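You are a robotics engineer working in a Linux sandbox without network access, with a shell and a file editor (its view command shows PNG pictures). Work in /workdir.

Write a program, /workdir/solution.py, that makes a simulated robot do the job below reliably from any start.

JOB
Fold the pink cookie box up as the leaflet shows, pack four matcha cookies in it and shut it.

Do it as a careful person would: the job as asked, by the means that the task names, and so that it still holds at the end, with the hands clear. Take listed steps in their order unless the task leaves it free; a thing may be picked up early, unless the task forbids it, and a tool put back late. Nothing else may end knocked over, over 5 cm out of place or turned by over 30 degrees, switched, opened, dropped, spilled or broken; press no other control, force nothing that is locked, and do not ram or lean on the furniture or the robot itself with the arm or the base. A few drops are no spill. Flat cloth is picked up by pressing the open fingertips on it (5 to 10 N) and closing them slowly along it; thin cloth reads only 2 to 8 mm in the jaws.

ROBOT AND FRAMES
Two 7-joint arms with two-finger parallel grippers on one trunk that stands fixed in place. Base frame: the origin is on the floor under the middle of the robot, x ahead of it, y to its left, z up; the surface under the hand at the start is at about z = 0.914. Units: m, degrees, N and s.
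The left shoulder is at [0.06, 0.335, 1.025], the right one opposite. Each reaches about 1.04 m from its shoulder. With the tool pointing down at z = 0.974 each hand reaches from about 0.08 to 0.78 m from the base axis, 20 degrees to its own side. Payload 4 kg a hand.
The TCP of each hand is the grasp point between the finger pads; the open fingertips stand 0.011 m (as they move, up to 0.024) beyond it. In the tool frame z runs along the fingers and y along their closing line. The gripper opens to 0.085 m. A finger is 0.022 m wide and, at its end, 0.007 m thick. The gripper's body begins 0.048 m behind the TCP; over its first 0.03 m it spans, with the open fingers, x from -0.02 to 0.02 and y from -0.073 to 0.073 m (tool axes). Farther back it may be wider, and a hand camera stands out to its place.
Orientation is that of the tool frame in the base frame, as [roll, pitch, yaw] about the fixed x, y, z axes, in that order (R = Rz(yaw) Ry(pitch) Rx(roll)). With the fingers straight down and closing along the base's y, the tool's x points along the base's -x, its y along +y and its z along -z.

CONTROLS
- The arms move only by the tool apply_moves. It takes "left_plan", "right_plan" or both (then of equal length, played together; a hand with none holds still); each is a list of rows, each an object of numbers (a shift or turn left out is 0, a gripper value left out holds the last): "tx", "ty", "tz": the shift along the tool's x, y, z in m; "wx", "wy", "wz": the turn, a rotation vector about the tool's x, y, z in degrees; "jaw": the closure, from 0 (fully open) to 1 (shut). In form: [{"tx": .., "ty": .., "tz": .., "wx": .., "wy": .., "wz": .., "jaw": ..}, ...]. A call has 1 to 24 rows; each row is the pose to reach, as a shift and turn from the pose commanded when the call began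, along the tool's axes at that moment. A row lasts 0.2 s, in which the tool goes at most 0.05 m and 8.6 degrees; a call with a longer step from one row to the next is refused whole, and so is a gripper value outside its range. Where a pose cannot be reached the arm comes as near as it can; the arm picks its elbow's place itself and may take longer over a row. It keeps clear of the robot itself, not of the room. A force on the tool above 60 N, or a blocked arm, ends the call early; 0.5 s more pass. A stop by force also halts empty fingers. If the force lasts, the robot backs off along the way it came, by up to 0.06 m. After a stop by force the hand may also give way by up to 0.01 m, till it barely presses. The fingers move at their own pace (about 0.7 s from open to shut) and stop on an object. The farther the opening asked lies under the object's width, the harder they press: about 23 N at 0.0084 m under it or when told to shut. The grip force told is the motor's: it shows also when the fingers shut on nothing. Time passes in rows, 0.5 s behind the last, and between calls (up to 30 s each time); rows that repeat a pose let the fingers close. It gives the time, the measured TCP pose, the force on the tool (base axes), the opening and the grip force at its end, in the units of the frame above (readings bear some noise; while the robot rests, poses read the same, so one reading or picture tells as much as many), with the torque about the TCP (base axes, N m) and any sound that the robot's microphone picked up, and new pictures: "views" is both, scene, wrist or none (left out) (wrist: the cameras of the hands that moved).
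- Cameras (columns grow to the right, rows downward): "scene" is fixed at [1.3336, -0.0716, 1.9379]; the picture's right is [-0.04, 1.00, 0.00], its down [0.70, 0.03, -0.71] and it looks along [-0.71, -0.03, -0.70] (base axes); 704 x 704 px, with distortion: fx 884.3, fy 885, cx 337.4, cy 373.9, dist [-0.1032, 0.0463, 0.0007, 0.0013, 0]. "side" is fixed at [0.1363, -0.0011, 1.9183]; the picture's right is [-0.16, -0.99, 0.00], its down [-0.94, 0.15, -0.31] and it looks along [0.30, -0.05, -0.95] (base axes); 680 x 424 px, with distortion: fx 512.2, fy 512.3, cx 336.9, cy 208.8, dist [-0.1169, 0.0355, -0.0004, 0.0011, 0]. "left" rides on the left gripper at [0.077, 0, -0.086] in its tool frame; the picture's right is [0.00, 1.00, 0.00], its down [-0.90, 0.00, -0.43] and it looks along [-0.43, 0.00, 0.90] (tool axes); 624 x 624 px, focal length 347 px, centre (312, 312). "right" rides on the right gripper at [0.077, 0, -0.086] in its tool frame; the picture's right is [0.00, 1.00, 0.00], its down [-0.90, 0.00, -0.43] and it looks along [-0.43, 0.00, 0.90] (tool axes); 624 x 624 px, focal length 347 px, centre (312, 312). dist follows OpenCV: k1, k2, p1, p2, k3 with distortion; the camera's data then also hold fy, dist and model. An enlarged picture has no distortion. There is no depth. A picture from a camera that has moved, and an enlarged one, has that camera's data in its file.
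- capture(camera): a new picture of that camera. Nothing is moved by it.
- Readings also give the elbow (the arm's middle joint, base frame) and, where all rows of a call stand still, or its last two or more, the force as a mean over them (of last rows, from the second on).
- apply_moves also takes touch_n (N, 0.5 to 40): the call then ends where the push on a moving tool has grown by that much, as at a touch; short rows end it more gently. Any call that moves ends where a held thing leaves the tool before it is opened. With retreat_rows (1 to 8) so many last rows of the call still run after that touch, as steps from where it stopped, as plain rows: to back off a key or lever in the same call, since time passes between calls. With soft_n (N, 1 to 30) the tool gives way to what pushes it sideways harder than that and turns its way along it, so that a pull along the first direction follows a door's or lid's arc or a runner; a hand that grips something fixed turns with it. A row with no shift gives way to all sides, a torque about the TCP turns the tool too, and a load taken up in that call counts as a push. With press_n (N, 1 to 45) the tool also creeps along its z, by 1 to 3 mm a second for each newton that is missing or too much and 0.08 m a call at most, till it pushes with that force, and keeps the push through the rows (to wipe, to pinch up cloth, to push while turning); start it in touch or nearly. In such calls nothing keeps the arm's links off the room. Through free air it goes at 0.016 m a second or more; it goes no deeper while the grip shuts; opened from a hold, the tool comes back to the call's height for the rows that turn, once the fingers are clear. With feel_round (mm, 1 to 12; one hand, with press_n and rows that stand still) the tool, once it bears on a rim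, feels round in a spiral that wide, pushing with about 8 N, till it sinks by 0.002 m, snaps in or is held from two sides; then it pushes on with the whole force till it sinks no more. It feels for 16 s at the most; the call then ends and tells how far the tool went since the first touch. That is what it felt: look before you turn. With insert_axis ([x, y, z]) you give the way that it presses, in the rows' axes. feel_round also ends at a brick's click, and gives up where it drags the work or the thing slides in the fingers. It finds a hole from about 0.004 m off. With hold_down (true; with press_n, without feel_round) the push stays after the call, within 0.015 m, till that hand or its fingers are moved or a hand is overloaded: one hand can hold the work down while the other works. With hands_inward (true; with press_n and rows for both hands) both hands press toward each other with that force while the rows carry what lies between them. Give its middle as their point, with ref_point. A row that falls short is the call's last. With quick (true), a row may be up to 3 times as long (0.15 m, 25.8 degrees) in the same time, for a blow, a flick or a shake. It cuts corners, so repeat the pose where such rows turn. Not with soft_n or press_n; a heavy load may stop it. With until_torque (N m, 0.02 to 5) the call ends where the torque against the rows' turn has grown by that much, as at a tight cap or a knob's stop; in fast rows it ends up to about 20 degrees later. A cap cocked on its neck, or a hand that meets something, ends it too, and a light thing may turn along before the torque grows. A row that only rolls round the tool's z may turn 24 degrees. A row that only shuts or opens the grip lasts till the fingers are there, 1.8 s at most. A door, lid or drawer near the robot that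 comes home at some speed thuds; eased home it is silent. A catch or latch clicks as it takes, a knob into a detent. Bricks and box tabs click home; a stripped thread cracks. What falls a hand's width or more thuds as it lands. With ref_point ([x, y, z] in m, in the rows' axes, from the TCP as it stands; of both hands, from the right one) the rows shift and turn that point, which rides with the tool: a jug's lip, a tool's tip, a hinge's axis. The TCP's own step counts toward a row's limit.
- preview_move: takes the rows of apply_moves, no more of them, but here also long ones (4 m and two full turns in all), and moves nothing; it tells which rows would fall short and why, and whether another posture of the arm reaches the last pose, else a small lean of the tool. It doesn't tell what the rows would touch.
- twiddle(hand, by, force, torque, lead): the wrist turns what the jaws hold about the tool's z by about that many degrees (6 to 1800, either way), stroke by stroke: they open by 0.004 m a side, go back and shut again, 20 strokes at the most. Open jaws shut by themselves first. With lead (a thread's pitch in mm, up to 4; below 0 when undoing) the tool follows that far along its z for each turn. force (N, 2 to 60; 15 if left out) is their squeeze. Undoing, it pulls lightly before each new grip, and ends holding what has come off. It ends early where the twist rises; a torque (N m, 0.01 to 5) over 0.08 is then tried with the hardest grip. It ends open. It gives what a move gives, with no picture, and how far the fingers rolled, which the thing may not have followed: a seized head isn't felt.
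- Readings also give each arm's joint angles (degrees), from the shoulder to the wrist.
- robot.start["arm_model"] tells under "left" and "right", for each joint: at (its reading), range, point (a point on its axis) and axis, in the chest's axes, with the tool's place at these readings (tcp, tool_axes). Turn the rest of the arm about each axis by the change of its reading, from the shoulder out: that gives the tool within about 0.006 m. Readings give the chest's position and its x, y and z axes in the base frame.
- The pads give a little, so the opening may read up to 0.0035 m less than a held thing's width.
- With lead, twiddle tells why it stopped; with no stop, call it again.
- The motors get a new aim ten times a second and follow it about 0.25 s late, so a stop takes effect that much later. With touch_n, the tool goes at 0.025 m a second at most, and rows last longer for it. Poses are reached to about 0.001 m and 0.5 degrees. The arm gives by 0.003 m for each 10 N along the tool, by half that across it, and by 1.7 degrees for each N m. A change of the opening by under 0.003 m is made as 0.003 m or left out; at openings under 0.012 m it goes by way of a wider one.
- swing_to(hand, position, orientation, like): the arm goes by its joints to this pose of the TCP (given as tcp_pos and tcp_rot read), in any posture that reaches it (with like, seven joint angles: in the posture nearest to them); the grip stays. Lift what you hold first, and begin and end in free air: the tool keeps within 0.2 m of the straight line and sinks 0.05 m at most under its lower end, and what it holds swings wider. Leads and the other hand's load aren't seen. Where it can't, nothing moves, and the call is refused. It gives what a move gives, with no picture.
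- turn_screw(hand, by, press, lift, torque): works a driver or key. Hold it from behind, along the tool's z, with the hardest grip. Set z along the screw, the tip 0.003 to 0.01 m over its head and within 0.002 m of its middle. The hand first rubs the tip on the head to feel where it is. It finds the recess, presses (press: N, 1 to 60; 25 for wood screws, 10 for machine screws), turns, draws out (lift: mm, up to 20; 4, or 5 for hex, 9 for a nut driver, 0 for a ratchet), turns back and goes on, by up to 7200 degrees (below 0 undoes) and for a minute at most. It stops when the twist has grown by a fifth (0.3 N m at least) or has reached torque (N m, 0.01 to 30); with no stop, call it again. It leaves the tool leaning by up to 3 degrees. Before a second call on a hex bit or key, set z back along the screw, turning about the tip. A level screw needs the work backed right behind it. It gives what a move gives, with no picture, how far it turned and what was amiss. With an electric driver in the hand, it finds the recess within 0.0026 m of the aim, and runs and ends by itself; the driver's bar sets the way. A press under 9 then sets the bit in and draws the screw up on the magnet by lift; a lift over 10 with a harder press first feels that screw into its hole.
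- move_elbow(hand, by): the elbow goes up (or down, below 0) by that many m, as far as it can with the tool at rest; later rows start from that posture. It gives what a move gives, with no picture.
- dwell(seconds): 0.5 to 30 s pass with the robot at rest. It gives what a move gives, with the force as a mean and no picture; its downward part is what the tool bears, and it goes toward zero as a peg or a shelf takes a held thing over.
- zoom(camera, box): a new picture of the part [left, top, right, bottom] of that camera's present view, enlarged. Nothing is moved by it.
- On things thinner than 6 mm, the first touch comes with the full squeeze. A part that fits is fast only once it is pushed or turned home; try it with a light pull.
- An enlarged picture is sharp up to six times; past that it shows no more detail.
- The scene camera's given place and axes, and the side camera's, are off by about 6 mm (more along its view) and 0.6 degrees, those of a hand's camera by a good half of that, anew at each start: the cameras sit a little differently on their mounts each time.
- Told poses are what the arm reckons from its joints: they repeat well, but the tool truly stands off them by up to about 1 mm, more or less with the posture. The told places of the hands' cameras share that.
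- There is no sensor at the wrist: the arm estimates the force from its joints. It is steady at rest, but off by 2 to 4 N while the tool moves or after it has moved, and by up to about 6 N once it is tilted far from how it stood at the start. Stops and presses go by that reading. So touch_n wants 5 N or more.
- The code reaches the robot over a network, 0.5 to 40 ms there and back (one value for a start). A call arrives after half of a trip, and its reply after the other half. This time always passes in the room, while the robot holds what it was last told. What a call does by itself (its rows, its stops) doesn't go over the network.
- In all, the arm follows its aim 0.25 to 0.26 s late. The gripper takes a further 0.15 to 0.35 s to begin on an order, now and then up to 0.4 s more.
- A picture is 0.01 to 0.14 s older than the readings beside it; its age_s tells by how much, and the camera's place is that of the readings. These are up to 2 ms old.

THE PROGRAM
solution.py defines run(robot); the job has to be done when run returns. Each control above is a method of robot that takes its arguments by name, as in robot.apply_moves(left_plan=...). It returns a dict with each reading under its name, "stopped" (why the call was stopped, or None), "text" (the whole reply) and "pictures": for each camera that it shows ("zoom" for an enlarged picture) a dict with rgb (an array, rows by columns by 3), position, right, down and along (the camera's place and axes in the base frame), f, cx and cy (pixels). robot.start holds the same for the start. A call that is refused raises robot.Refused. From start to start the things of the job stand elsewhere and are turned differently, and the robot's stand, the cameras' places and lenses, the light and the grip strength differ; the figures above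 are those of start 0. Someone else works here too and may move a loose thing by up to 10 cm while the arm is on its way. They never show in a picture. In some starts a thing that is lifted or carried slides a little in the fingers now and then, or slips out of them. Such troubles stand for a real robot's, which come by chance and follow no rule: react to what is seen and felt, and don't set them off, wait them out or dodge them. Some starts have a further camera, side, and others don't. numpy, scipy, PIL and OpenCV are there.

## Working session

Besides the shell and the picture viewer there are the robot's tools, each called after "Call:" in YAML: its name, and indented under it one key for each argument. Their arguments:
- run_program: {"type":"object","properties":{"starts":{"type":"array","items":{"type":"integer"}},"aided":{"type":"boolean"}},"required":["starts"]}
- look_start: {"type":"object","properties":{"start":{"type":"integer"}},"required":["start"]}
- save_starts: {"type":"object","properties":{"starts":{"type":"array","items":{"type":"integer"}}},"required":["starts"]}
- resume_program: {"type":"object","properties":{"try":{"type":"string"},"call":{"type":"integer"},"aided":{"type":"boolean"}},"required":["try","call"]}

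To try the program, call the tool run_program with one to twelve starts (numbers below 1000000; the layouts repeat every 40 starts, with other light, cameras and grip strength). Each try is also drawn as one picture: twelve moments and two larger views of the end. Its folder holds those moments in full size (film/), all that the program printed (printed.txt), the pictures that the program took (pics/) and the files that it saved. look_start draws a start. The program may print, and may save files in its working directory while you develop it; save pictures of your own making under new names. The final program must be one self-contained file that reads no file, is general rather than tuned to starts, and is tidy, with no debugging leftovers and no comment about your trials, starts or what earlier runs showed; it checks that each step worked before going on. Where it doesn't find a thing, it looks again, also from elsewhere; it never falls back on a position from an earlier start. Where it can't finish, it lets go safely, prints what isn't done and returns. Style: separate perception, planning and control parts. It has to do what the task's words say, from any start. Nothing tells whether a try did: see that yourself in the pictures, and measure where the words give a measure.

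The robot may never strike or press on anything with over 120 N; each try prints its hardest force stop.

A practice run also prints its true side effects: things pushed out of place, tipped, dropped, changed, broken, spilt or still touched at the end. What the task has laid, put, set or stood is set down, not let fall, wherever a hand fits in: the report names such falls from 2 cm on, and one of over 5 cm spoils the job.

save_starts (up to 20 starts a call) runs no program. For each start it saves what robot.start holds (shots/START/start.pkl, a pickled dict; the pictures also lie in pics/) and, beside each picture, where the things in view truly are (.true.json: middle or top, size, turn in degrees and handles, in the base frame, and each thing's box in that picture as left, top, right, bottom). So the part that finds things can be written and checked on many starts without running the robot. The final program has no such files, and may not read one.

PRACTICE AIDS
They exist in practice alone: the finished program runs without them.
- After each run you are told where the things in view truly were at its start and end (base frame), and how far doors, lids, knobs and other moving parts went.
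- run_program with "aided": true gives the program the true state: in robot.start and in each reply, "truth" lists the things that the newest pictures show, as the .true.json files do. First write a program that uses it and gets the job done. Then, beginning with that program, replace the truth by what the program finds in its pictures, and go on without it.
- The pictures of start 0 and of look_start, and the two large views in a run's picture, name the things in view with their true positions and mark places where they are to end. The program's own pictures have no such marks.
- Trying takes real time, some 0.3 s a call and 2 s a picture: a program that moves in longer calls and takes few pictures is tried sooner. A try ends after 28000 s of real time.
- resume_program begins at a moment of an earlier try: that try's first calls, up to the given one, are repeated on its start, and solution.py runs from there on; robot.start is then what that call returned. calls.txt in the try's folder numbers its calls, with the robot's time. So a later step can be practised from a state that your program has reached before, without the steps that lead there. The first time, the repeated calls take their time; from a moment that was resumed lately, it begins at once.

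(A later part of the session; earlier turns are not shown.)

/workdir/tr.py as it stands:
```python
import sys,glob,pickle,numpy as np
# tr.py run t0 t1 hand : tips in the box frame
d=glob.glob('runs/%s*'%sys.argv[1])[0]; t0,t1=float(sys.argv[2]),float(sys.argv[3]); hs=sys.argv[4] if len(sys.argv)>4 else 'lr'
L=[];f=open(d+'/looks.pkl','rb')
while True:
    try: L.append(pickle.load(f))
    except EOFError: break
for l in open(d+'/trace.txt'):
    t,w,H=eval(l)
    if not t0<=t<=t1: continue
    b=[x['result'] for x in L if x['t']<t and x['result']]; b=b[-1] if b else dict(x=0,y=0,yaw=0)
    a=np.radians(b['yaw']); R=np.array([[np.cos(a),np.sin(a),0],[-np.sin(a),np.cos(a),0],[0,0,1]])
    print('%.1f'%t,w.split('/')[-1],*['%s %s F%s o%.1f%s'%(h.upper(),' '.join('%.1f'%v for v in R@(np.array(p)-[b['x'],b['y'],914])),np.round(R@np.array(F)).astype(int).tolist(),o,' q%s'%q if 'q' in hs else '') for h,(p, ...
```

Call:
run_program:
  starts: [15,1,9,11,14,6]
  aided: true

```text
start 15: the program ran to its end; ended at 896 s after 511 calls; force stops 0; side effects: none; picture: runs/036_start15/film.png
truly, at the start (base frame, m): pink cookie box middle [0.606, -0.231, 0.915], turned 162.0 degrees; matcha cookie middle [0.626, 0.022, 0.923], turned 50.0 degrees; pink cookie box inside top [0.606, -0.233, 0.917], turned 162.0 degrees; matcha cookie middle [0.516, 0.02, 0.923], turned -45.0 degrees; matcha cookie middle [0.588, 0.106, 0.923], turned -74.0 degrees; matcha cookie middle [0.711, 0.007, 0.923], turned 139.0 degrees; pink cookie box right back ear middle [0.477, -0.301, 0.915], turned to 0.0 degrees (shut 90.0, open 0.0); pink cookie box right front ear middle [0.542, -0.098, 0.915], turned to -0.0 degrees (shut 90.0, open 0.0); pink cookie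 box right side middle [0.509, -0.2, 0.915], turned to -0.0 degrees (shut 90.0, open 0.0); pink cookie box right lid wing middle [0.455, -0.405, 0.915], turned to 0.0 degrees (shut 90.0, open 0.0); pink cookie box back wall middle [0.574, -0.333, 0.915], turned to -0.0 degrees (shut 90.0, open 0.0); pink cookie box inner wall middle [0.656, -0.076, 0.915], turned to 0.0 degrees (shut 90.0, open 0.0); pink cookie box wall top middle [0.647, -0.102, 0.915], turned to -0.0 degrees (shut 90.0, open 0.0); pink cookie box front wall middle [0.639, -0.129, 0.915], turned to -0.0 degrees (shut 90.0, open 0.0); pink cookie box lid middle [0.543, -0.429, 0.915], turned to 0.0 degrees (shut 90.0, open 0.0)
truly, at the end (base frame, m): pink cookie box middle [0.492, -0.105, 0.915], turned 180.0 degrees; matcha cookie middle [0.52, -0.136, 0.926], turned 138.0 degrees; pink cookie box inside top [0.492, -0.107, 0.917], turned 180.0 degrees; matcha cookie middle [0.463, -0.136, 0.926], turned 48.0 degrees; matcha cookie middle [0.52, -0.079, 0.926], turned -13.0 degrees; matcha cookie middle [0.464, -0.081, 0.926], turned -30.0 degrees; pink cookie box right lid wing middle [0.422, -0.194, 1.032], turned to 97.0 degrees (shut 90.0, open 0.0); pink cookie box lid middle [0.492, -0.213, 1.03], turned to 44.3 degrees (shut 90.0, open 0.0); pink cookie box right back ear middle [0.443, -0.183, 0.941], turned to 90.0 degrees (shut 90.0, open 0.0); pink cookie box lid flap middle [0.492, -0.187, 1.11], turned to 76.2 degrees (shut 90.0, open 0.0); pink cookie box back wall middle [0.492, -0.203, 0.935], turned to 50.1 degrees (shut 90.0, open 0.0); pink cookie box right side middle [0.416, -0.105, 0.941], turned to 89.8 degrees (shut 90.0, open 0.0); pink cookie box left lid wing middle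 [0.562, -0.194, 1.032], turned to 95.7 degrees (shut 90.0, open 0.0); pink cookie box left back ear middle [0.541, -0.184, 0.941], turned to 89.4 degrees (shut 90.0, open 0.0); pink cookie box wall top middle [0.493, -0.027, 0.966], turned to 81.0 degrees (shut 90.0, open 0.0); pink cookie box left side middle [0.569, -0.106, 0.941], turned to 89.0 degrees (shut 90.0, open 0.0)
truly, parts that move: pink cookie box right back ear turns from 90 (shut) to 0 (open) degrees: 0 at the start, -38.7 to 157.2 on the way, 90 at the end; pink cookie box right front ear turns from 90 (shut) to 0 (open) degrees: -0 at the start, -38.7 to 152.9 on the way, 89.6 at the end; pink cookie box right side turns from 90 (shut) to 0 (open) degrees: -0 at the start, -0 to 149.2 on the way, 89.8 at the end; pink cookie box right lid wing turns from 90 (shut) to 0 (open) degrees: 0 at the start, 0 to 166.3 on the way, 97 at the end; pink cookie box back wall turns from 90 (shut) to 0 (open) degrees: -0 at the start, -1.9 to 90.5 on the way, 50.1 at the end; pink cookie box inner wall turns from 90 (shut) to 0 (open) degrees: 0 at the start, 0 to 109.9 on the way, 98 at the end; pink cookie box wall top turns from 90 (shut) to 0 (open) degrees: -0 at the start, -0 to 98.1 on the way, 81 at the end; pink cookie box front wall turns from 90 (shut) to 0 (open) degrees: -0 at the start, -0 to 90.7 on the way, 89.5 at the end
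Stopped: the lid doesn't stay shut. Not done: shutting the lid.

start 1: the program ran to its end; ended at 353 s after 185 calls; force stops 0; side effects: none; picture: runs/036_start1/film.png
truly, at the start (base frame, m): pink cookie box middle [0.653, -0.16, 0.915], turned 160.0 degrees; matcha cookie middle [0.581, 0.132, 0.923], turned -6.0 degrees; pink cookie box inside top [0.652, -0.162, 0.917], turned 160.0 degrees; matcha cookie middle [0.702, 0.186, 0.923], turned 104.0 degrees; matcha cookie middle [0.664, 0.105, 0.923], turned 52.0 degrees; matcha cookie middle [0.508, 0.127, 0.923], turned -80.0 degrees; pink cookie box right back ear middle [0.522, -0.227, 0.915], turned to 0.0 degrees (shut 90.0, open 0.0); pink cookie box right side middle [0.557, -0.126, 0.915], turned to -0.0 degrees (shut 90.0, open 0.0); pink cookie box right lid wing middle [0.496, -0.329, 0.915], turned to 0.0 degrees (shut 90.0, open 0.0); pink cookie box right front ear middle [0.593, -0.025, 0.915], turned to -0.0 degrees (shut 90.0, open 0.0); pink cookie box back wall middle [0.617, -0.261, 0.915], turned to -0.0 degrees (shut 90.0, open 0.0); pink cookie box lid middle [0.583, -0.357, 0.915], turned to 0.0 degrees (shut 90.0, open 0.0)
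truly, at the end (base frame, m): pink cookie box middle [0.55, -0.1, 0.916], turned -180.0 degrees; matcha cookie middle [0.58, 0.162, 0.923], turned -1.0 degrees; pink cookie box inside top [0.55, -0.102, 0.917], turned -180.0 degrees; matcha cookie middle [0.702, 0.186, 0.923], turned 104.0 degrees; matcha cookie middle [0.664, 0.105, 0.923], turned 52.0 degrees; matcha cookie middle [0.508, 0.164, 0.923], turned -78.0 degrees; pink cookie box right lid wing middle [0.459, -0.312, 0.916], turned to 0.2 degrees (shut 90.0, open 0.0); pink cookie box right back ear middle [0.501, -0.178, 0.941], turned to 91.0 degrees (shut 90.0, open 0.0); pink cookie box lid middle [0.55, -0.309, 0.915], turned to 0.0 degrees (shut 90.0, open 0.0); pink cookie box lid flap middle [0.55, -0.406, 0.916], turned to 0.8 degrees (shut 90.0, open 0.0); pink cookie box back wall middle [0.55, -0.207, 0.916], turned to -0.0 degrees (shut 90.0, open 0.0); pink cookie box right side middle [0.473, -0.101, 0.941], turned to 89.6 degrees (shut 90.0, open 0.0); pink cookie box left back ear middle [0.603, -0.178, 0.945], turned to 91.7 degrees (shut 90.0, open 0.0); pink cookie box left lid wing middle [0.641, -0.312, 0.916], turned to 0.3 degrees (shut 90.0, open 0.0); pink cookie box right front ear middle [0.502, -0.02, 0.941], turned to 86.3 degrees (shut 90.0, open 0.0); pink cookie box left side middle [0.631, -0.1, 0.94], turned to 80.2 degrees (shut 90.0, open 0.0)
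truly, parts that move: pink cookie box right back ear turns from 90 (shut) to 0 (open) degrees: 0 at the start, -38.4 to 156.7 on the way, 91 at the end; pink cookie box right side turns from 90 (shut) to 0 (open) degrees: -0 at the start, -0 to 149.1 on the way, 89.6 at the end; pink cookie box right lid wing turns from 90 (shut) to 0 (open) degrees: 0 at the start, 0 to 0.2 on the way, 0.2 at the end; pink cookie box right front ear turns from 90 (shut) to 0 (open) degrees: -0 at the start, -38.4 to 150.1 on the way, 86.3 at the end; pink cookie box back wall turns from 90 (shut) to 0 (open) degrees: -0 at the start, -2.3 to 2.2 on the way, -0 at the end; pink cookie box lid turns from 90 (shut) to 0 (open) degrees: 0 at the start, -0.3 to 0 on the way, 0 at the end; pink cookie box lid flap turns from 90 (shut) to 0 (open) degrees: 0 at the start, 0 to 0.8 on the way, 0.8 at the end; pink cookie box left lid wing turns from 90 (shut) to 0 (open) degrees: 0 at the start, 0 to 0.3 on the way, 0.3 at the end
Stopped: the front wall stays flat. Not done: folding the front wall, folding the back wall, folding the flap and wings, packing the cookies, shutting the lid.

start 9: the program ran to its end; ended at 159 s after 95 calls; force stops 0; side effects: none; picture: runs/036_start9/film.png
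truly, at the start (base frame, m): pink cookie box middle [0.465, -0.21, 0.915], turned 170.0 degrees; matcha cookie middle [0.564, 0.045, 0.923], turned 114.0 degrees; pink cookie box inside top [0.464, -0.212, 0.917], turned 170.0 degrees; matcha cookie middle [0.306, 0.033, 0.923], turned -62.0 degrees; matcha cookie middle [0.476, 0.022, 0.923], turned 50.0 degrees; matcha cookie middle [0.398, 0.042, 0.923], turned -9.0 degrees; pink cookie box right front ear middle [0.382, -0.087, 0.915], turned to -0.0 degrees (shut 90.0, open 0.0); pink cookie box inner wall middle [0.492, -0.049, 0.915], turned to 0.0 degrees (shut 90.0, open 0.0); pink cookie box right back ear middle [0.347, -0.298, 0.915], turned to 0.0 degrees (shut 90.0, open 0.0); pink cookie box right side middle [0.364, -0.193, 0.915], turned to -0.0 degrees (shut 90.0, open 0.0); pink cookie box wall top middle [0.487, -0.077, 0.915], turned to -0.0 degrees (shut 90.0, open 0.0); pink cookie box back wall middle [0.447, -0.315, 0.915], turned to -0.0 degrees (shut 90.0, open 0.0); pink cookie box front wall middle [0.482, -0.105, 0.915], turned to -0.0 degrees (shut 90.0, open 0.0); pink cookie box right lid wing middle [0.339, -0.404, 0.915], turned to 0.0 degrees (shut 90.0, open 0.0); pink cookie box lid middle [0.43, -0.416, 0.915], turned to 0.0 degrees (shut 90.0, open 0.0); pink cookie box left back ear middle [0.547, -0.332, 0.915], turned to 0.0 degrees (shut 90.0, open 0.0)
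truly, at the end (base frame, m): pink cookie box middle [0.469, -0.212, 0.915], turned 172.0 degrees; matcha cookie middle [0.564, 0.045, 0.923], turned 114.0 degrees; pink cookie box inside top [0.469, -0.214, 0.917], turned 172.0 degrees; matcha cookie middle [0.306, 0.033, 0.923], turned -62.0 degrees; matcha cookie middle [0.476, 0.022, 0.923], turned 50.0 degrees; matcha cookie middle [0.398, 0.042, 0.923], turned -9.0 degrees; pink cookie box right back ear middle [0.354, -0.304, 0.916], turned to 0.0 degrees (shut 90.0, open 0.0); pink cookie box right lid wing middle [0.351, -0.41, 0.916], turned to 0.0 degrees (shut 90.0, open 0.0); pink cookie box right side middle [0.368, -0.199, 0.916], turned to 0.1 degrees (shut 90.0, open 0.0); pink cookie box back wall middle [0.455, -0.318, 0.915], turned to 0.0 degrees (shut 90.0, open 0.0); pink cookie box lid middle [0.441, -0.419, 0.915], turned to -0.0 degrees (shut 90.0, open 0.0); pink cookie box lid flap middle [0.429, -0.515, 0.915], turned to 0.0 degrees (shut 90.0, open 0.0); pink cookie box right front ear middle [0.382, -0.092, 0.916], turned to 0.0 degrees (shut 90.0, open 0.0); pink cookie box left lid wing middle [0.531, -0.434, 0.916], turned to 0.0 degrees (shut 90.0, open 0.0); pink cookie box left back ear middle [0.555, -0.331, 0.916], turned to 0.0 degrees (shut 90.0, open 0.0); pink cookie box front wall middle [0.483, -0.107, 0.916], turned to 0.1 degrees (shut 90.0, open 0.0)
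truly, parts that move: pink cookie box right front ear turns from 90 (shut) to 0 (open) degrees: -0 at the start, -0 to -0 on the way, 0 at the end; pink cookie box inner wall turns from 90 (shut) to 0 (open) degrees: 0 at the start, 0 to 0 on the way, -0 at the end; pink cookie box right back ear turns from 90 (shut) to 0 (open) degrees: 0 at the start, 0 to 0 on the way, 0 at the end; pink cookie box right side turns from 90 (shut) to 0 (open) degrees: -0 at the start, -0 to 0.1 on the way, 0.1 at the end; pink cookie box wall top turns from 90 (shut) to 0 (open) degrees: -0 at the start, -0 to -0 on the way, -0 at the end; pink cookie box back wall turns from 90 (shut) to 0 (open) degrees: -0 at the start, -0 to -0 on the way, 0 at the end; pink cookie box front wall turns from 90 (shut) to 0 (open) degrees: -0 at the start, -0 to 0.1 on the way, 0.1 at the end; pink cookie box right lid wing turns from 90 (shut) to 0 (open) degrees: 0 at the start, 0 to 0 on the way, 0 at the end
Stopped: the near side doesn't stay folded. Not done: folding the sides, folding the ears, folding the front wall, folding the back wall, folding the flap and wings, packing the cookies, shutting the lid.

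start 11: the program ran to its end; ended at 419 s after 228 calls; force stops 0; side effects: none; picture: runs/036_start11/film.png
truly, at the start (base frame, m): pink cookie box middle [0.479, -0.003, 0.915], turned 169.0 degrees; matcha cookie middle [0.526, 0.222, 0.923], turned 50.0 degrees; pink cookie box inside top [0.478, -0.004, 0.917], turned 169.0 degrees; matcha cookie middle [0.566, 0.301, 0.923], turned 102.0 degrees; matcha cookie middle [0.375, 0.224, 0.923], turned -1.0 degrees; matcha cookie middle [0.428, 0.315, 0.923], turned -115.0 degrees; pink cookie box right side middle [0.379, 0.016, 0.915], turned to -0.0 degrees (shut 90.0, open 0.0); pink cookie box front wall middle [0.499, 0.102, 0.915], turned to -0.0 degrees (shut 90.0, open 0.0); pink cookie box back wall middle [0.459, -0.108, 0.915], turned to -0.0 degrees (shut 90.0, open 0.0); pink cookie box left side middle [0.579, -0.022, 0.915], turned to -0.0 degrees (shut 90.0, open 0.0); pink cookie box right front ear middle [0.399, 0.122, 0.915], turned to -0.0 degrees (shut 90.0, open 0.0); pink cookie box wall top middle [0.504, 0.13, 0.915], turned to -0.0 degrees (shut 90.0, open 0.0); pink cookie box right back ear middle [0.359, -0.088, 0.915], turned to 0.0 degrees (shut 90.0, open 0.0); pink cookie box inner wall middle [0.509, 0.157, 0.915], turned to 0.0 degrees (shut 90.0, open 0.0); pink cookie box left front ear middle [0.599, 0.084, 0.915], turned to -0.0 degrees (shut 90.0, open 0.0); pink cookie box left back ear middle [0.558, -0.126, 0.915], turned to 0.0 degrees (shut 90.0, open 0.0)
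truly, at the end (base frame, m): pink cookie box middle [0.45, 0.029, 0.915], turned -180.0 degrees; matcha cookie middle [0.527, 0.231, 0.923], turned 49.0 degrees; pink cookie box inside top [0.45, 0.028, 0.917], turned -180.0 degrees; matcha cookie middle [0.566, 0.301, 0.923], turned 102.0 degrees; matcha cookie middle [0.373, 0.231, 0.923], turned 1.0 degrees; matcha cookie middle [0.428, 0.315, 0.923], turned -115.0 degrees; pink cookie box right lid wing middle [0.359, -0.163, 0.984], turned to 0.5 degrees (shut 90.0, open 0.0); pink cookie box lid flap middle [0.451, -0.242, 1.033], turned to 0.0 degrees (shut 90.0, open 0.0); pink cookie box lid middle [0.451, -0.16, 0.983], turned to -1.2 degrees (shut 90.0, open 0.0); pink cookie box right back ear middle [0.402, -0.049, 0.94], turned to 89.8 degrees (shut 90.0, open 0.0); pink cookie box left lid wing middle [0.542, -0.162, 0.984], turned to 0.1 degrees (shut 90.0, open 0.0); pink cookie box back wall middle [0.45, -0.074, 0.929], turned to 32.7 degrees (shut 90.0, open 0.0); pink cookie box right front ear middle [0.402, 0.107, 0.941], turned to 89.6 degrees (shut 90.0, open 0.0); white rose middle [0.702, 0.586, 0.93], turned -103.0 degrees; pink cookie box wall top middle [0.449, 0.108, 0.966], turned to 81.1 degrees (shut 90.0, open 0.0); pink cookie box front wall middle [0.449, 0.111, 0.941], turned to 89.5 degrees (shut 90.0, open 0.0)
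truly, parts that move: pink cookie box right side turns from 90 (shut) to 0 (open) degrees: -0 at the start, -0 to 149.6 on the way, 90 at the end; pink cookie box front wall turns from 90 (shut) to 0 (open) degrees: -0 at the start, -0 to 90.6 on the way, 89.5 at the end; pink cookie box back wall turns from 90 (shut) to 0 (open) degrees: -0 at the start, -2.2 to 81.4 on the way, 32.7 at the end; pink cookie box left side turns from 90 (shut) to 0 (open) degrees: -0 at the start, -0 to 146.5 on the way, 89.5 at the end; pink cookie box right front ear turns from 90 (shut) to 0 (open) degrees: -0 at the start, -40.5 to 150.5 on the way, 89.6 at the end; pink cookie box wall top turns from 90 (shut) to 0 (open) degrees: -0 at the start, -0 to 98.1 on the way, 81.1 at the end; pink cookie box right back ear turns from 90 (shut) to 0 (open) degrees: 0 at the start, -40.4 to 156.8 on the way, 89.8 at the end; pink cookie box inner wall turns from 90 (shut) to 0 (open) degrees: 0 at the start, 0 to 109.4 on the way, 98 at the end
Stopped: the right hand can't go on (stopped in row 12 (right hand): the arm was blocked (upper arm on something outside); the commanded pose is now the measured one). Not done: folding the flap and wings, packing the cookies, shutting the lid.

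start 14: the program ran to its end; ended at 790 s after 450 calls; force stops 0; side effects: cookie was dropped, not set down; matcha cookie was let fall 17 cm into its place; picture: runs/036_start14/film.png
truly, at the start (base frame, m): pink cookie box middle [0.635, -0.144, 0.915], turned -174.0 degrees; matcha cookie middle [0.543, 0.089, 0.923], turned -17.0 degrees; pink cookie box inside top [0.636, -0.146, 0.917], turned -174.0 degrees; matcha cookie middle [0.626, 0.072, 0.923], turned 50.0 degrees; matcha cookie middle [0.463, 0.04, 0.923], turned -71.0 degrees; matcha cookie middle [0.706, 0.072, 0.923], turned 120.0 degrees; pink cookie box right side middle [0.534, -0.155, 0.915], turned to -0.0 degrees (shut 90.0, open 0.0); pink cookie box right front ear middle [0.523, -0.048, 0.915], turned to -0.0 degrees (shut 90.0, open 0.0); pink cookie box right back ear middle [0.546, -0.261, 0.915], turned to 0.0 degrees (shut 90.0, open 0.0); pink cookie box inner wall middle [0.618, 0.018, 0.915], turned to 0.0 degrees (shut 90.0, open 0.0); pink cookie box front wall middle [0.624, -0.038, 0.915], turned to -0.0 degrees (shut 90.0, open 0.0); pink cookie box wall top middle [0.621, -0.01, 0.915], turned to -0.0 degrees (shut 90.0, open 0.0); pink cookie box right lid wing middle [0.568, -0.364, 0.915], turned to 0.0 degrees (shut 90.0, open 0.0); pink cookie box back wall middle [0.647, -0.25, 0.915], turned to -0.0 degrees (shut 90.0, open 0.0)
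truly, at the end (base frame, m): pink cookie box middle [0.492, -0.142, 0.915], turned 175.0 degrees; matcha cookie middle [0.517, -0.175, 0.926], turned 98.0 degrees; pink cookie box inside top [0.491, -0.143, 0.917], turned 175.0 degrees; matcha cookie middle [0.452, -0.169, 0.926], turned 64.0 degrees; matcha cookie middle [0.521, -0.12, 0.926], turned -131.0 degrees; matcha cookie middle [0.543, 0.086, 0.923], turned -17.0 degrees; pink cookie box right lid wing middle [0.406, -0.315, 1.002], turned to 97.8 degrees (shut 90.0, open 0.0); pink cookie box lid flap middle [0.469, -0.39, 1.045], turned to 66.5 degrees (shut 90.0, open 0.0); pink cookie box lid middle [0.475, -0.329, 0.984], turned to -1.7 degrees (shut 90.0, open 0.0); pink cookie box right back ear middle [0.436, -0.215, 0.941], turned to 90.4 degrees (shut 90.0, open 0.0); pink cookie box back wall middle [0.482, -0.244, 0.929], turned to 33.7 degrees (shut 90.0, open 0.0); pink cookie box right side middle [0.415, -0.135, 0.941], turned to 89.3 degrees (shut 90.0, open 0.0); pink cookie box left lid wing middle [0.545, -0.328, 1.002], turned to 97.3 degrees (shut 90.0, open 0.0); pink cookie box left back ear middle [0.534, -0.224, 0.941], turned to 89.9 degrees (shut 90.0, open 0.0); pink cookie box right front ear middle [0.451, -0.058, 0.941], turned to 87.3 degrees (shut 90.0, open 0.0); pink cookie box left side middle [0.569, -0.148, 0.941], turned to 88.0 degrees (shut 90.0, open 0.0)
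truly, parts that move: pink cookie box right side turns from 90 (shut) to 0 (open) degrees: -0 at the start, -0 to 148.7 on the way, 89.3 at the end; pink cookie box right front ear turns from 90 (shut) to 0 (open) degrees: -0 at the start, -37 to 150.5 on the way, 87.3 at the end; pink cookie box right back ear turns from 90 (shut) to 0 (open) degrees: 0 at the start, -36.9 to 157.6 on the way, 90.4 at the end; pink cookie box inner wall turns from 90 (shut) to 0 (open) degrees: 0 at the start, 0 to 109.7 on the way, 64.1 at the end; pink cookie box front wall turns from 90 (shut) to 0 (open) degrees: -0 at the start, -0 to 90.6 on the way, 23.7 at the end; pink cookie box wall top turns from 90 (shut) to 0 (open) degrees: -0 at the start, -0 to 98.2 on the way, 55.8 at the end; pink cookie box right lid wing turns from 90 (shut) to 0 (open) degrees: 0 at the start, 0 to 167.2 on the way, 97.8 at the end; pink cookie box back wall turns from 90 (shut) to 0 (open) degrees: -0 at the start, -2.1 to 85.9 on the way, 33.7 at the end
Stopped: a cookie is missing from the box. Not done: packing the cookies, shutting the lid.

start 6: the program ran to its end; ended at 159 s after 94 calls; force stops 0; side effects: none; picture: runs/036_start6/film.png
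truly, at the start (base frame, m): pink cookie box middle [0.48, -0.193, 0.915], turned 150.0 degrees; matcha cookie middle [0.644, 0.153, 0.923], turned 108.0 degrees; pink cookie box inside top [0.479, -0.195, 0.917], turned 150.0 degrees; matcha cookie middle [0.417, 0.086, 0.923], turned -97.0 degrees; matcha cookie middle [0.494, 0.093, 0.923], turned -24.0 degrees; matcha cookie middle [0.576, 0.072, 0.923], turned 50.0 degrees; pink cookie box right side middle [0.392, -0.143, 0.915], turned to -0.0 degrees (shut 90.0, open 0.0); pink cookie box right front ear middle [0.445, -0.05, 0.915], turned to -0.0 degrees (shut 90.0, open 0.0); pink cookie box right back ear middle [0.339, -0.236, 0.915], turned to 0.0 degrees (shut 90.0, open 0.0); pink cookie box back wall middle [0.427, -0.286, 0.915], turned to -0.0 degrees (shut 90.0, open 0.0); pink cookie box front wall middle [0.533, -0.101, 0.915], turned to -0.0 degrees (shut 90.0, open 0.0); pink cookie box right lid wing middle [0.296, -0.332, 0.915], turned to 0.0 degrees (shut 90.0, open 0.0); pink cookie box wall top middle [0.547, -0.076, 0.915], turned to -0.0 degrees (shut 90.0, open 0.0); pink cookie box inner wall middle [0.561, -0.052, 0.915], turned to -0.0 degrees (shut 90.0, open 0.0); pink cookie box lid middle [0.377, -0.374, 0.915], turned to 0.0 degrees (shut 90.0, open 0.0); pink cookie box left side middle [0.569, -0.244, 0.915], turned to -0.0 degrees (shut 90.0, open 0.0)
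truly, at the end (base frame, m): pink cookie box middle [0.483, -0.196, 0.915], turned 152.0 degrees; matcha cookie middle [0.644, 0.153, 0.923], turned 108.0 degrees; pink cookie box inside top [0.483, -0.198, 0.917], turned 152.0 degrees; matcha cookie middle [0.417, 0.086, 0.923], turned -97.0 degrees; matcha cookie middle [0.494, 0.093, 0.923], turned -24.0 degrees; matcha cookie middle [0.576, 0.072, 0.923], turned 50.0 degrees; pink cookie box right lid wing middle [0.303, -0.339, 0.915], turned to -0.0 degrees (shut 90.0, open 0.0); pink cookie box right back ear middle [0.344, -0.242, 0.916], turned to 0.0 degrees (shut 90.0, open 0.0); pink cookie box lid middle [0.385, -0.38, 0.915], turned to -0.0 degrees (shut 90.0, open 0.0); pink cookie box back wall middle [0.433, -0.29, 0.915], turned to 0.0 degrees (shut 90.0, open 0.0); pink cookie box lid flap middle [0.339, -0.465, 0.916], turned to 0.0 degrees (shut 90.0, open 0.0); pink cookie box right side middle [0.394, -0.148, 0.916], turned to 0.1 degrees (shut 90.0, open 0.0); pink cookie box left lid wing middle [0.464, -0.426, 0.916], turned to 0.0 degrees (shut 90.0, open 0.0); pink cookie box left back ear middle [0.523, -0.338, 0.916], turned to 0.0 degrees (shut 90.0, open 0.0); pink cookie box left side middle [0.573, -0.244, 0.916], turned to 0.0 degrees (shut 90.0, open 0.0); pink cookie box right front ear middle [0.445, -0.053, 0.916], turned to 0.0 degrees (shut 90.0, open 0.0)
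truly, parts that move: pink cookie box right side turns from 90 (shut) to 0 (open) degrees: -0 at the start, -0 to 0.1 on the way, 0.1 at the end; pink cookie box right front ear turns from 90 (shut) to 0 (open) degrees: -0 at the start, -0 to -0 on the way, 0 at the end; pink cookie box right back ear turns from 90 (shut) to 0 (open) degrees: 0 at the start, 0 to 0 on the way, 0 at the end; pink cookie box back wall turns from 90 (shut) to 0 (open) degrees: -0 at the start, -0 to -0 on the way, 0 at the end; pink cookie box front wall turns from 90 (shut) to 0 (open) degrees: -0 at the start, -0 to 0.1 on the way, 0.1 at the end; pink cookie box right lid wing turns from 90 (shut) to 0 (open) degrees: 0 at the start, 0 to 0 on the way, -0 at the end; pink cookie box wall top turns from 90 (shut) to 0 (open) degrees: -0 at the start, -0 to -0 on the way, -0 at the end; pink cookie box inner wall turns from 90 (shut) to 0 (open) degrees: -0 at the start, -0 to -0 on the way, -0 at the end
Stopped: the near side doesn't stay folded. Not done: folding the sides, folding the ears, folding the front wall, folding the back wall, folding the flap and wings, packing the cookies, shutting the lid.
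```

```bash
cd /workdir
python3 tr.py 036_start9 60 90 r | cut -c1-100; python3 tr.py 036_start6 60 82 r| cut -c1-100;  for s in 15 1 11 14; do echo "== $s"; grep -v 'approach\|^cookies' runs/036_start$s/log.txt | sed 's/fold_sides\///; s/fold_flap_and_wings\///; s/fold_ears\///; s/fold_front_wall\///; s/the commanded pose.*//' | cut -c1-130 | awk -v s=$s '{print}' | tail -n $([ $s = 15 ] && echo 44 || echo 22); done
```

```text
63.5 approach R -179.0 -141.2 110.0 F[-1, -1, 0] o0.0
64.8 approach R -178.9 -141.0 109.9 F[-1, -1, 0] o0.0
66.9 hold R -178.7 -141.2 109.9 F[0, -1, 0] o0.0
69.2 hold R -179.7 -140.9 110.5 F[0, -1, 0] o0.0
73.2 approach R -144.9 -10.1 101.4 F[0, -2, 0] o0.0
74.7 approach R -144.9 -10.0 101.3 F[0, -2, 0] o0.0
75.5 fold_by_edge R -144.1 -10.3 102.0 F[0, -1, 0] o0.0
77.2 fold_by_edge R -144.5 -10.8 4.5 F[0, -1, -1] o0.0
78.9 pick_up_edge R -137.3 -9.7 -0.3 F[-10, 1, 3] o0.0
84.0 pick_up_edge R -81.9 -9.8 38.0 F[-2, 0, -2] o0.0
85.7 pick_up_edge R -145.6 -10.4 39.8 F[0, 0, -2] o0.0
86.6 rise R -145.9 -9.9 101.7 F[-1, 1, -1] o0.0
87.3 fold_by_edge R -144.4 -10.0 101.9 F[-1, 0, -1] o0.0
89.1 fold_by_edge R -144.8 -10.0 4.1 F[-1, -1, 1] o0.0
60.5 approach R -111.7 -208.9 109.6 F[1, 0, -1] o0.0
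62.0 approach R -111.8 -208.8 109.5 F[1, -1, -1] o0.0
64.2 hold R -111.9 -208.7 109.5 F[1, -1, -1] o0.0
66.5 hold R -112.3 -208.6 110.1 F[1, -1, 0] o0.0
71.0 approach R -144.7 -10.0 101.4 F[0, -2, 0] o0.0
72.6 approach R -144.2 -10.1 101.6 F[1, -1, -2] o0.0
73.5 fold_by_edge R -144.3 -9.9 101.1 F[0, -1, -1] o0.0
75.2 fold_by_edge R -144.3 -10.7 4.2 F[1, 0, 0] o0.0
76.9 pick_up_edge R -137.0 -9.4 -0.1 F[-8, -2, 2] o0.0
82.0 pick_up_edge R -81.1 -9.5 38.3 F[-1, 0, -1] o0.0
== 15
survey (606.0 -230.9 -17.6) 
83 fold_by_edge (610.0 -233.0 -17.3) nbe=0 ns=0 nfe=0
95 fold_by_edge (611.0 -233.8 -17.1) nbe=0 ns=0 nfe=0
106 fold_by_edge (611.6 -234.0 -16.7) nbe=0 ns=22 nfe=0
135 fold_by_edge (612.8 -234.8 -16.3) nbe=-20 ns=89 nfe=-20
162 put_in_place (495.4 -206.4 -0.3) 
189 fold_by_edge (495.6 -208.0 -0.5) fbe=0 fs=5 ffe=0
200 fold_by_edge (495.8 -208.6 -0.6) fbe=0 fs=27 ffe=0
228 fold_by_edge (496.4 -209.6 -1.1) fbe=-13 fs=87 ffe=-13
246 fold_ear (496.8 -210.2 -0.8) fbe=92 fs=80
264 fold_ear (497.8 -210.2 -0.8) nbe=92 ns=82
291 fold_ear (498.4 -210.4 -0.5) ffe=86
308 fold_ear (498.8 -210.4 -0.6) nfe=89
339 crease_front_wall (496.8 -210.8 -0.8) ns=90 fw=38
   ! 370 roll_front_wall  stopped in row 4 (left hand): the held thing left the tool; 
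380 roll_front_wall (497.8 -210.4 -0.6) fw=90 fs=89 wt=77 iw=102 ffe=90
   ! 384 latch_front_wall click, click
429 fold_back_wall (495.4 -131.4 -0.3) bw=35
468 fold_by_edge (495.4 -132.4 -0.3) flap=23
485 fold_by_edge (495.7 -132.6 -0.3) flap=10
497 fold_by_edge (495.7 -132.6 -0.3) flap=40
514 fold_by_edge (495.7 -133.4 -0.3) flap=76
530 fold_by_edge (496.3 -133.7 -0.1) nwg=23
548 fold_by_edge (496.3 -134.2 -0.1) nwg=97
564 fold_by_edge (496.4 -134.6 -0.1) fwg=26
583 fold_by_edge (496.3 -134.7 -0.1) fwg=96
604 lower_tray (496.2 -133.6 -0.2) bw=33 back wall?
614 pack_cookies/place_cookie (496.2 -133.6 -0.2) bw=36
631 pack_cookies/place_cookie (496.2 -133.6 -0.1) 
646 pack_cookies/place_cookie (496.2 -133.6 -0.2) 
666 pack_cookies/place_cookie (496.2 -133.6 -0.2) 
719 shut_lid/crease_lid (496.2 -133.6 -0.1) lid=45 bw=51
727 shut_lid (495.4 -118.3 -0.3) lid=43 bw=63
751 shut_lid/tuck_lid (494.9 -116.6 -0.1) lid=45 bw=62 flap=76
766 shut_lid (494.8 -122.7 -0.1) lid=44 bw=88 back wall?
789 shut_lid (494.8 -112.2 0.0) lid=42 bw=64
812 shut_lid/tuck_lid (493.7 -110.2 0.1) lid=45 bw=62 flap=76
826 shut_lid (493.8 -116.3 0.0) lid=44 bw=88 back wall?
850 shut_lid (493.3 -107.1 -0.1) lid=42 bw=63
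874 shut_lid/tuck_lid (492.4 -105.4 -0.3) lid=45 bw=62 flap=76
888 shut_lid (492.4 -111.5 -0.3) lid=44 bw=88 back wall?
== 1
survey (653.0 -160.2 -19.5) 
85 fold_by_edge (656.6 -162.0 -19.0) nbe=0 ns=15 nfe=0
114 fold_by_edge (658.2 -163.2 -18.4) nbe=-20 ns=89 nfe=-20
138 put_in_place (545.2 -100.1 -0.0) 
164 fold_by_edge (545.4 -101.2 -0.6) fbe=0 fs=21 ffe=0
192 fold_by_edge (545.6 -102.2 -0.9) fbe=-13 fs=87 ffe=-13
210 fold_ear (546.2 -102.8 -0.8) fbe=92 fs=81
227 fold_ear (546.6 -103.0 -0.9) nbe=92 ns=83
253 fold_ear (547.8 -102.7 -0.8) ffe=87
271 fold_ear (548.2 -102.8 -0.8) nfe=87
303 crease_front_wall (548.8 -102.0 -0.8) ns=90 fw=3
325 crease_front_wall (549.4 -101.4 -0.3) fw=5
346 crease_front_wall (549.8 -100.4 0.2) fw=7
== 11
survey (478.8 -2.8 -10.9) 
77 fold_by_edge (482.4 -4.0 -10.3) nbe=0 nfe=0 ns=0
89 fold_by_edge (483.4 -4.4 -10.2) nbe=0 nfe=0 ns=7
101 fold_by_edge (484.0 -4.8 -9.9) nbe=0 nfe=0 ns=28
129 fold_by_edge (484.6 -4.8 -9.7) nbe=-20 nfe=-20 ns=89
151 put_in_place (449.2 -3.7 -0.0) 
176 fold_by_edge (448.8 -4.6 -0.2) fbe=0 fs=23 ffe=0
204 fold_by_edge (449.2 -5.0 -0.6) fbe=-13 fs=87 ffe=-13
221 fold_ear (449.6 -5.4 -0.4) fbe=92 fs=81
238 fold_ear (449.8 -5.4 -0.6) nbe=91 ns=82
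265 fold_ear (451.3 -4.6 -0.4) ffe=87
282 fold_ear (451.6 -4.4 -0.3) nfe=87
314 crease_front_wall (452.4 -3.4 0.3) ns=89 fw=26
   ! 349 roll_front_wall  stopped in row 5 (left hand): the held thing left the tool; 
   ! 351 roll_front_wall  stopped in row 3 (left hand): the held thing left the tool; 
360 roll_front_wall (453.8 -2.2 0.8) nfe=90 fs=90 fw=90 wt=78 ffe=90 iw=100
   ! 364 latch_front_wall click, click
408 fold_back_wall (449.6 29.4 0.3) bw=33
   ! 412 park  stopped in row 12 (right hand): the arm was blocked (upper arm on something outside); 
== 14
284 fold_ear (497.4 -189.4 -0.5) ffe=87
301 fold_ear (497.8 -189.4 -0.5) nfe=87
334 crease_front_wall (497.2 -189.4 -0.5) ns=89 fw=39
   ! 368 roll_front_wall  stopped in row 5 (left hand): the held thing left the tool; 
379 roll_front_wall (498.4 -188.4 -0.3) nfe=90 fw=90 fs=90 wt=70 iw=109 ffe=90
438 fold_back_wall (493.8 -106.8 0.0) bw=35
477 fold_by_edge (494.3 -108.4 -0.1) flap=22 iw=64
494 fold_by_edge (494.3 -108.4 -0.1) flap=10
506 fold_by_edge (494.5 -108.4 -0.1) flap=32
523 fold_by_edge (494.7 -108.4 0.1) flap=67
538 fold_by_edge (495.3 -109.6 0.3) nwg=23
558 fold_by_edge (495.3 -110.3 0.3) nwg=98
572 fold_by_edge (495.2 -110.4 0.4) fwg=24
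591 fold_by_edge (495.3 -110.6 0.3) fwg=97
613 lower_tray (494.7 -109.3 0.3) bw=32 wt=53 ffe=87 back wall?
626 pack_cookies/place_cookie (494.6 -109.4 0.3) fw=52
642 pack_cookies/place_cookie (494.6 -109.4 0.3) 
   ! 674 pack_cookies/pick_cookie thud
691 pack_cookies/place_cookie (487.6 -138.8 -4.5) fw=32 ffe=84
   ! 706 pack_cookies/place_cookie  stopped in row 2 (left hand): the held thing left the tool; 
721 pack_cookies/place_cookie (491.7 -141.6 -4.9) fw=24 wt=56 ffe=87
   ! 739 pack_cookies/pick_cookie  stopped in row 5 (left hand): the held thing left the tool; 
```

```bash
cd /workdir && ls && wc -l src/*.py dev/*.py && ls runs | tail -20
```

```text
__pycache__
build.sh
dev
ed.py
ed2.py
geo.py
kin.py
last.sh
mk.sh
pics
rect.py
resume.py
runs
sh.py
shots
solution.py
src
start0
tools_sheet.py
tr.py
v
  246 src/a_model.py
   25 src/b_perception.py
  310 src/c_plan.py
  171 src/d_control.py
  497 src/e_job.py
   12 dev/extra.py
   57 dev/hooks.py
  282 dev/lib.py
  109 dev/mock.py
   23 dev/oracle.py
   11 dev/top.py
 1743 total
023_start8
024_start8
025_start8
026_start8
027_start8
028_start8
029_start8
030_start8
031_start8
032_start8
033_start8
034_start0
034_start15
035_start0
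036_start1
036_start11
036_start14
036_start15
036_start6
036_start9
```

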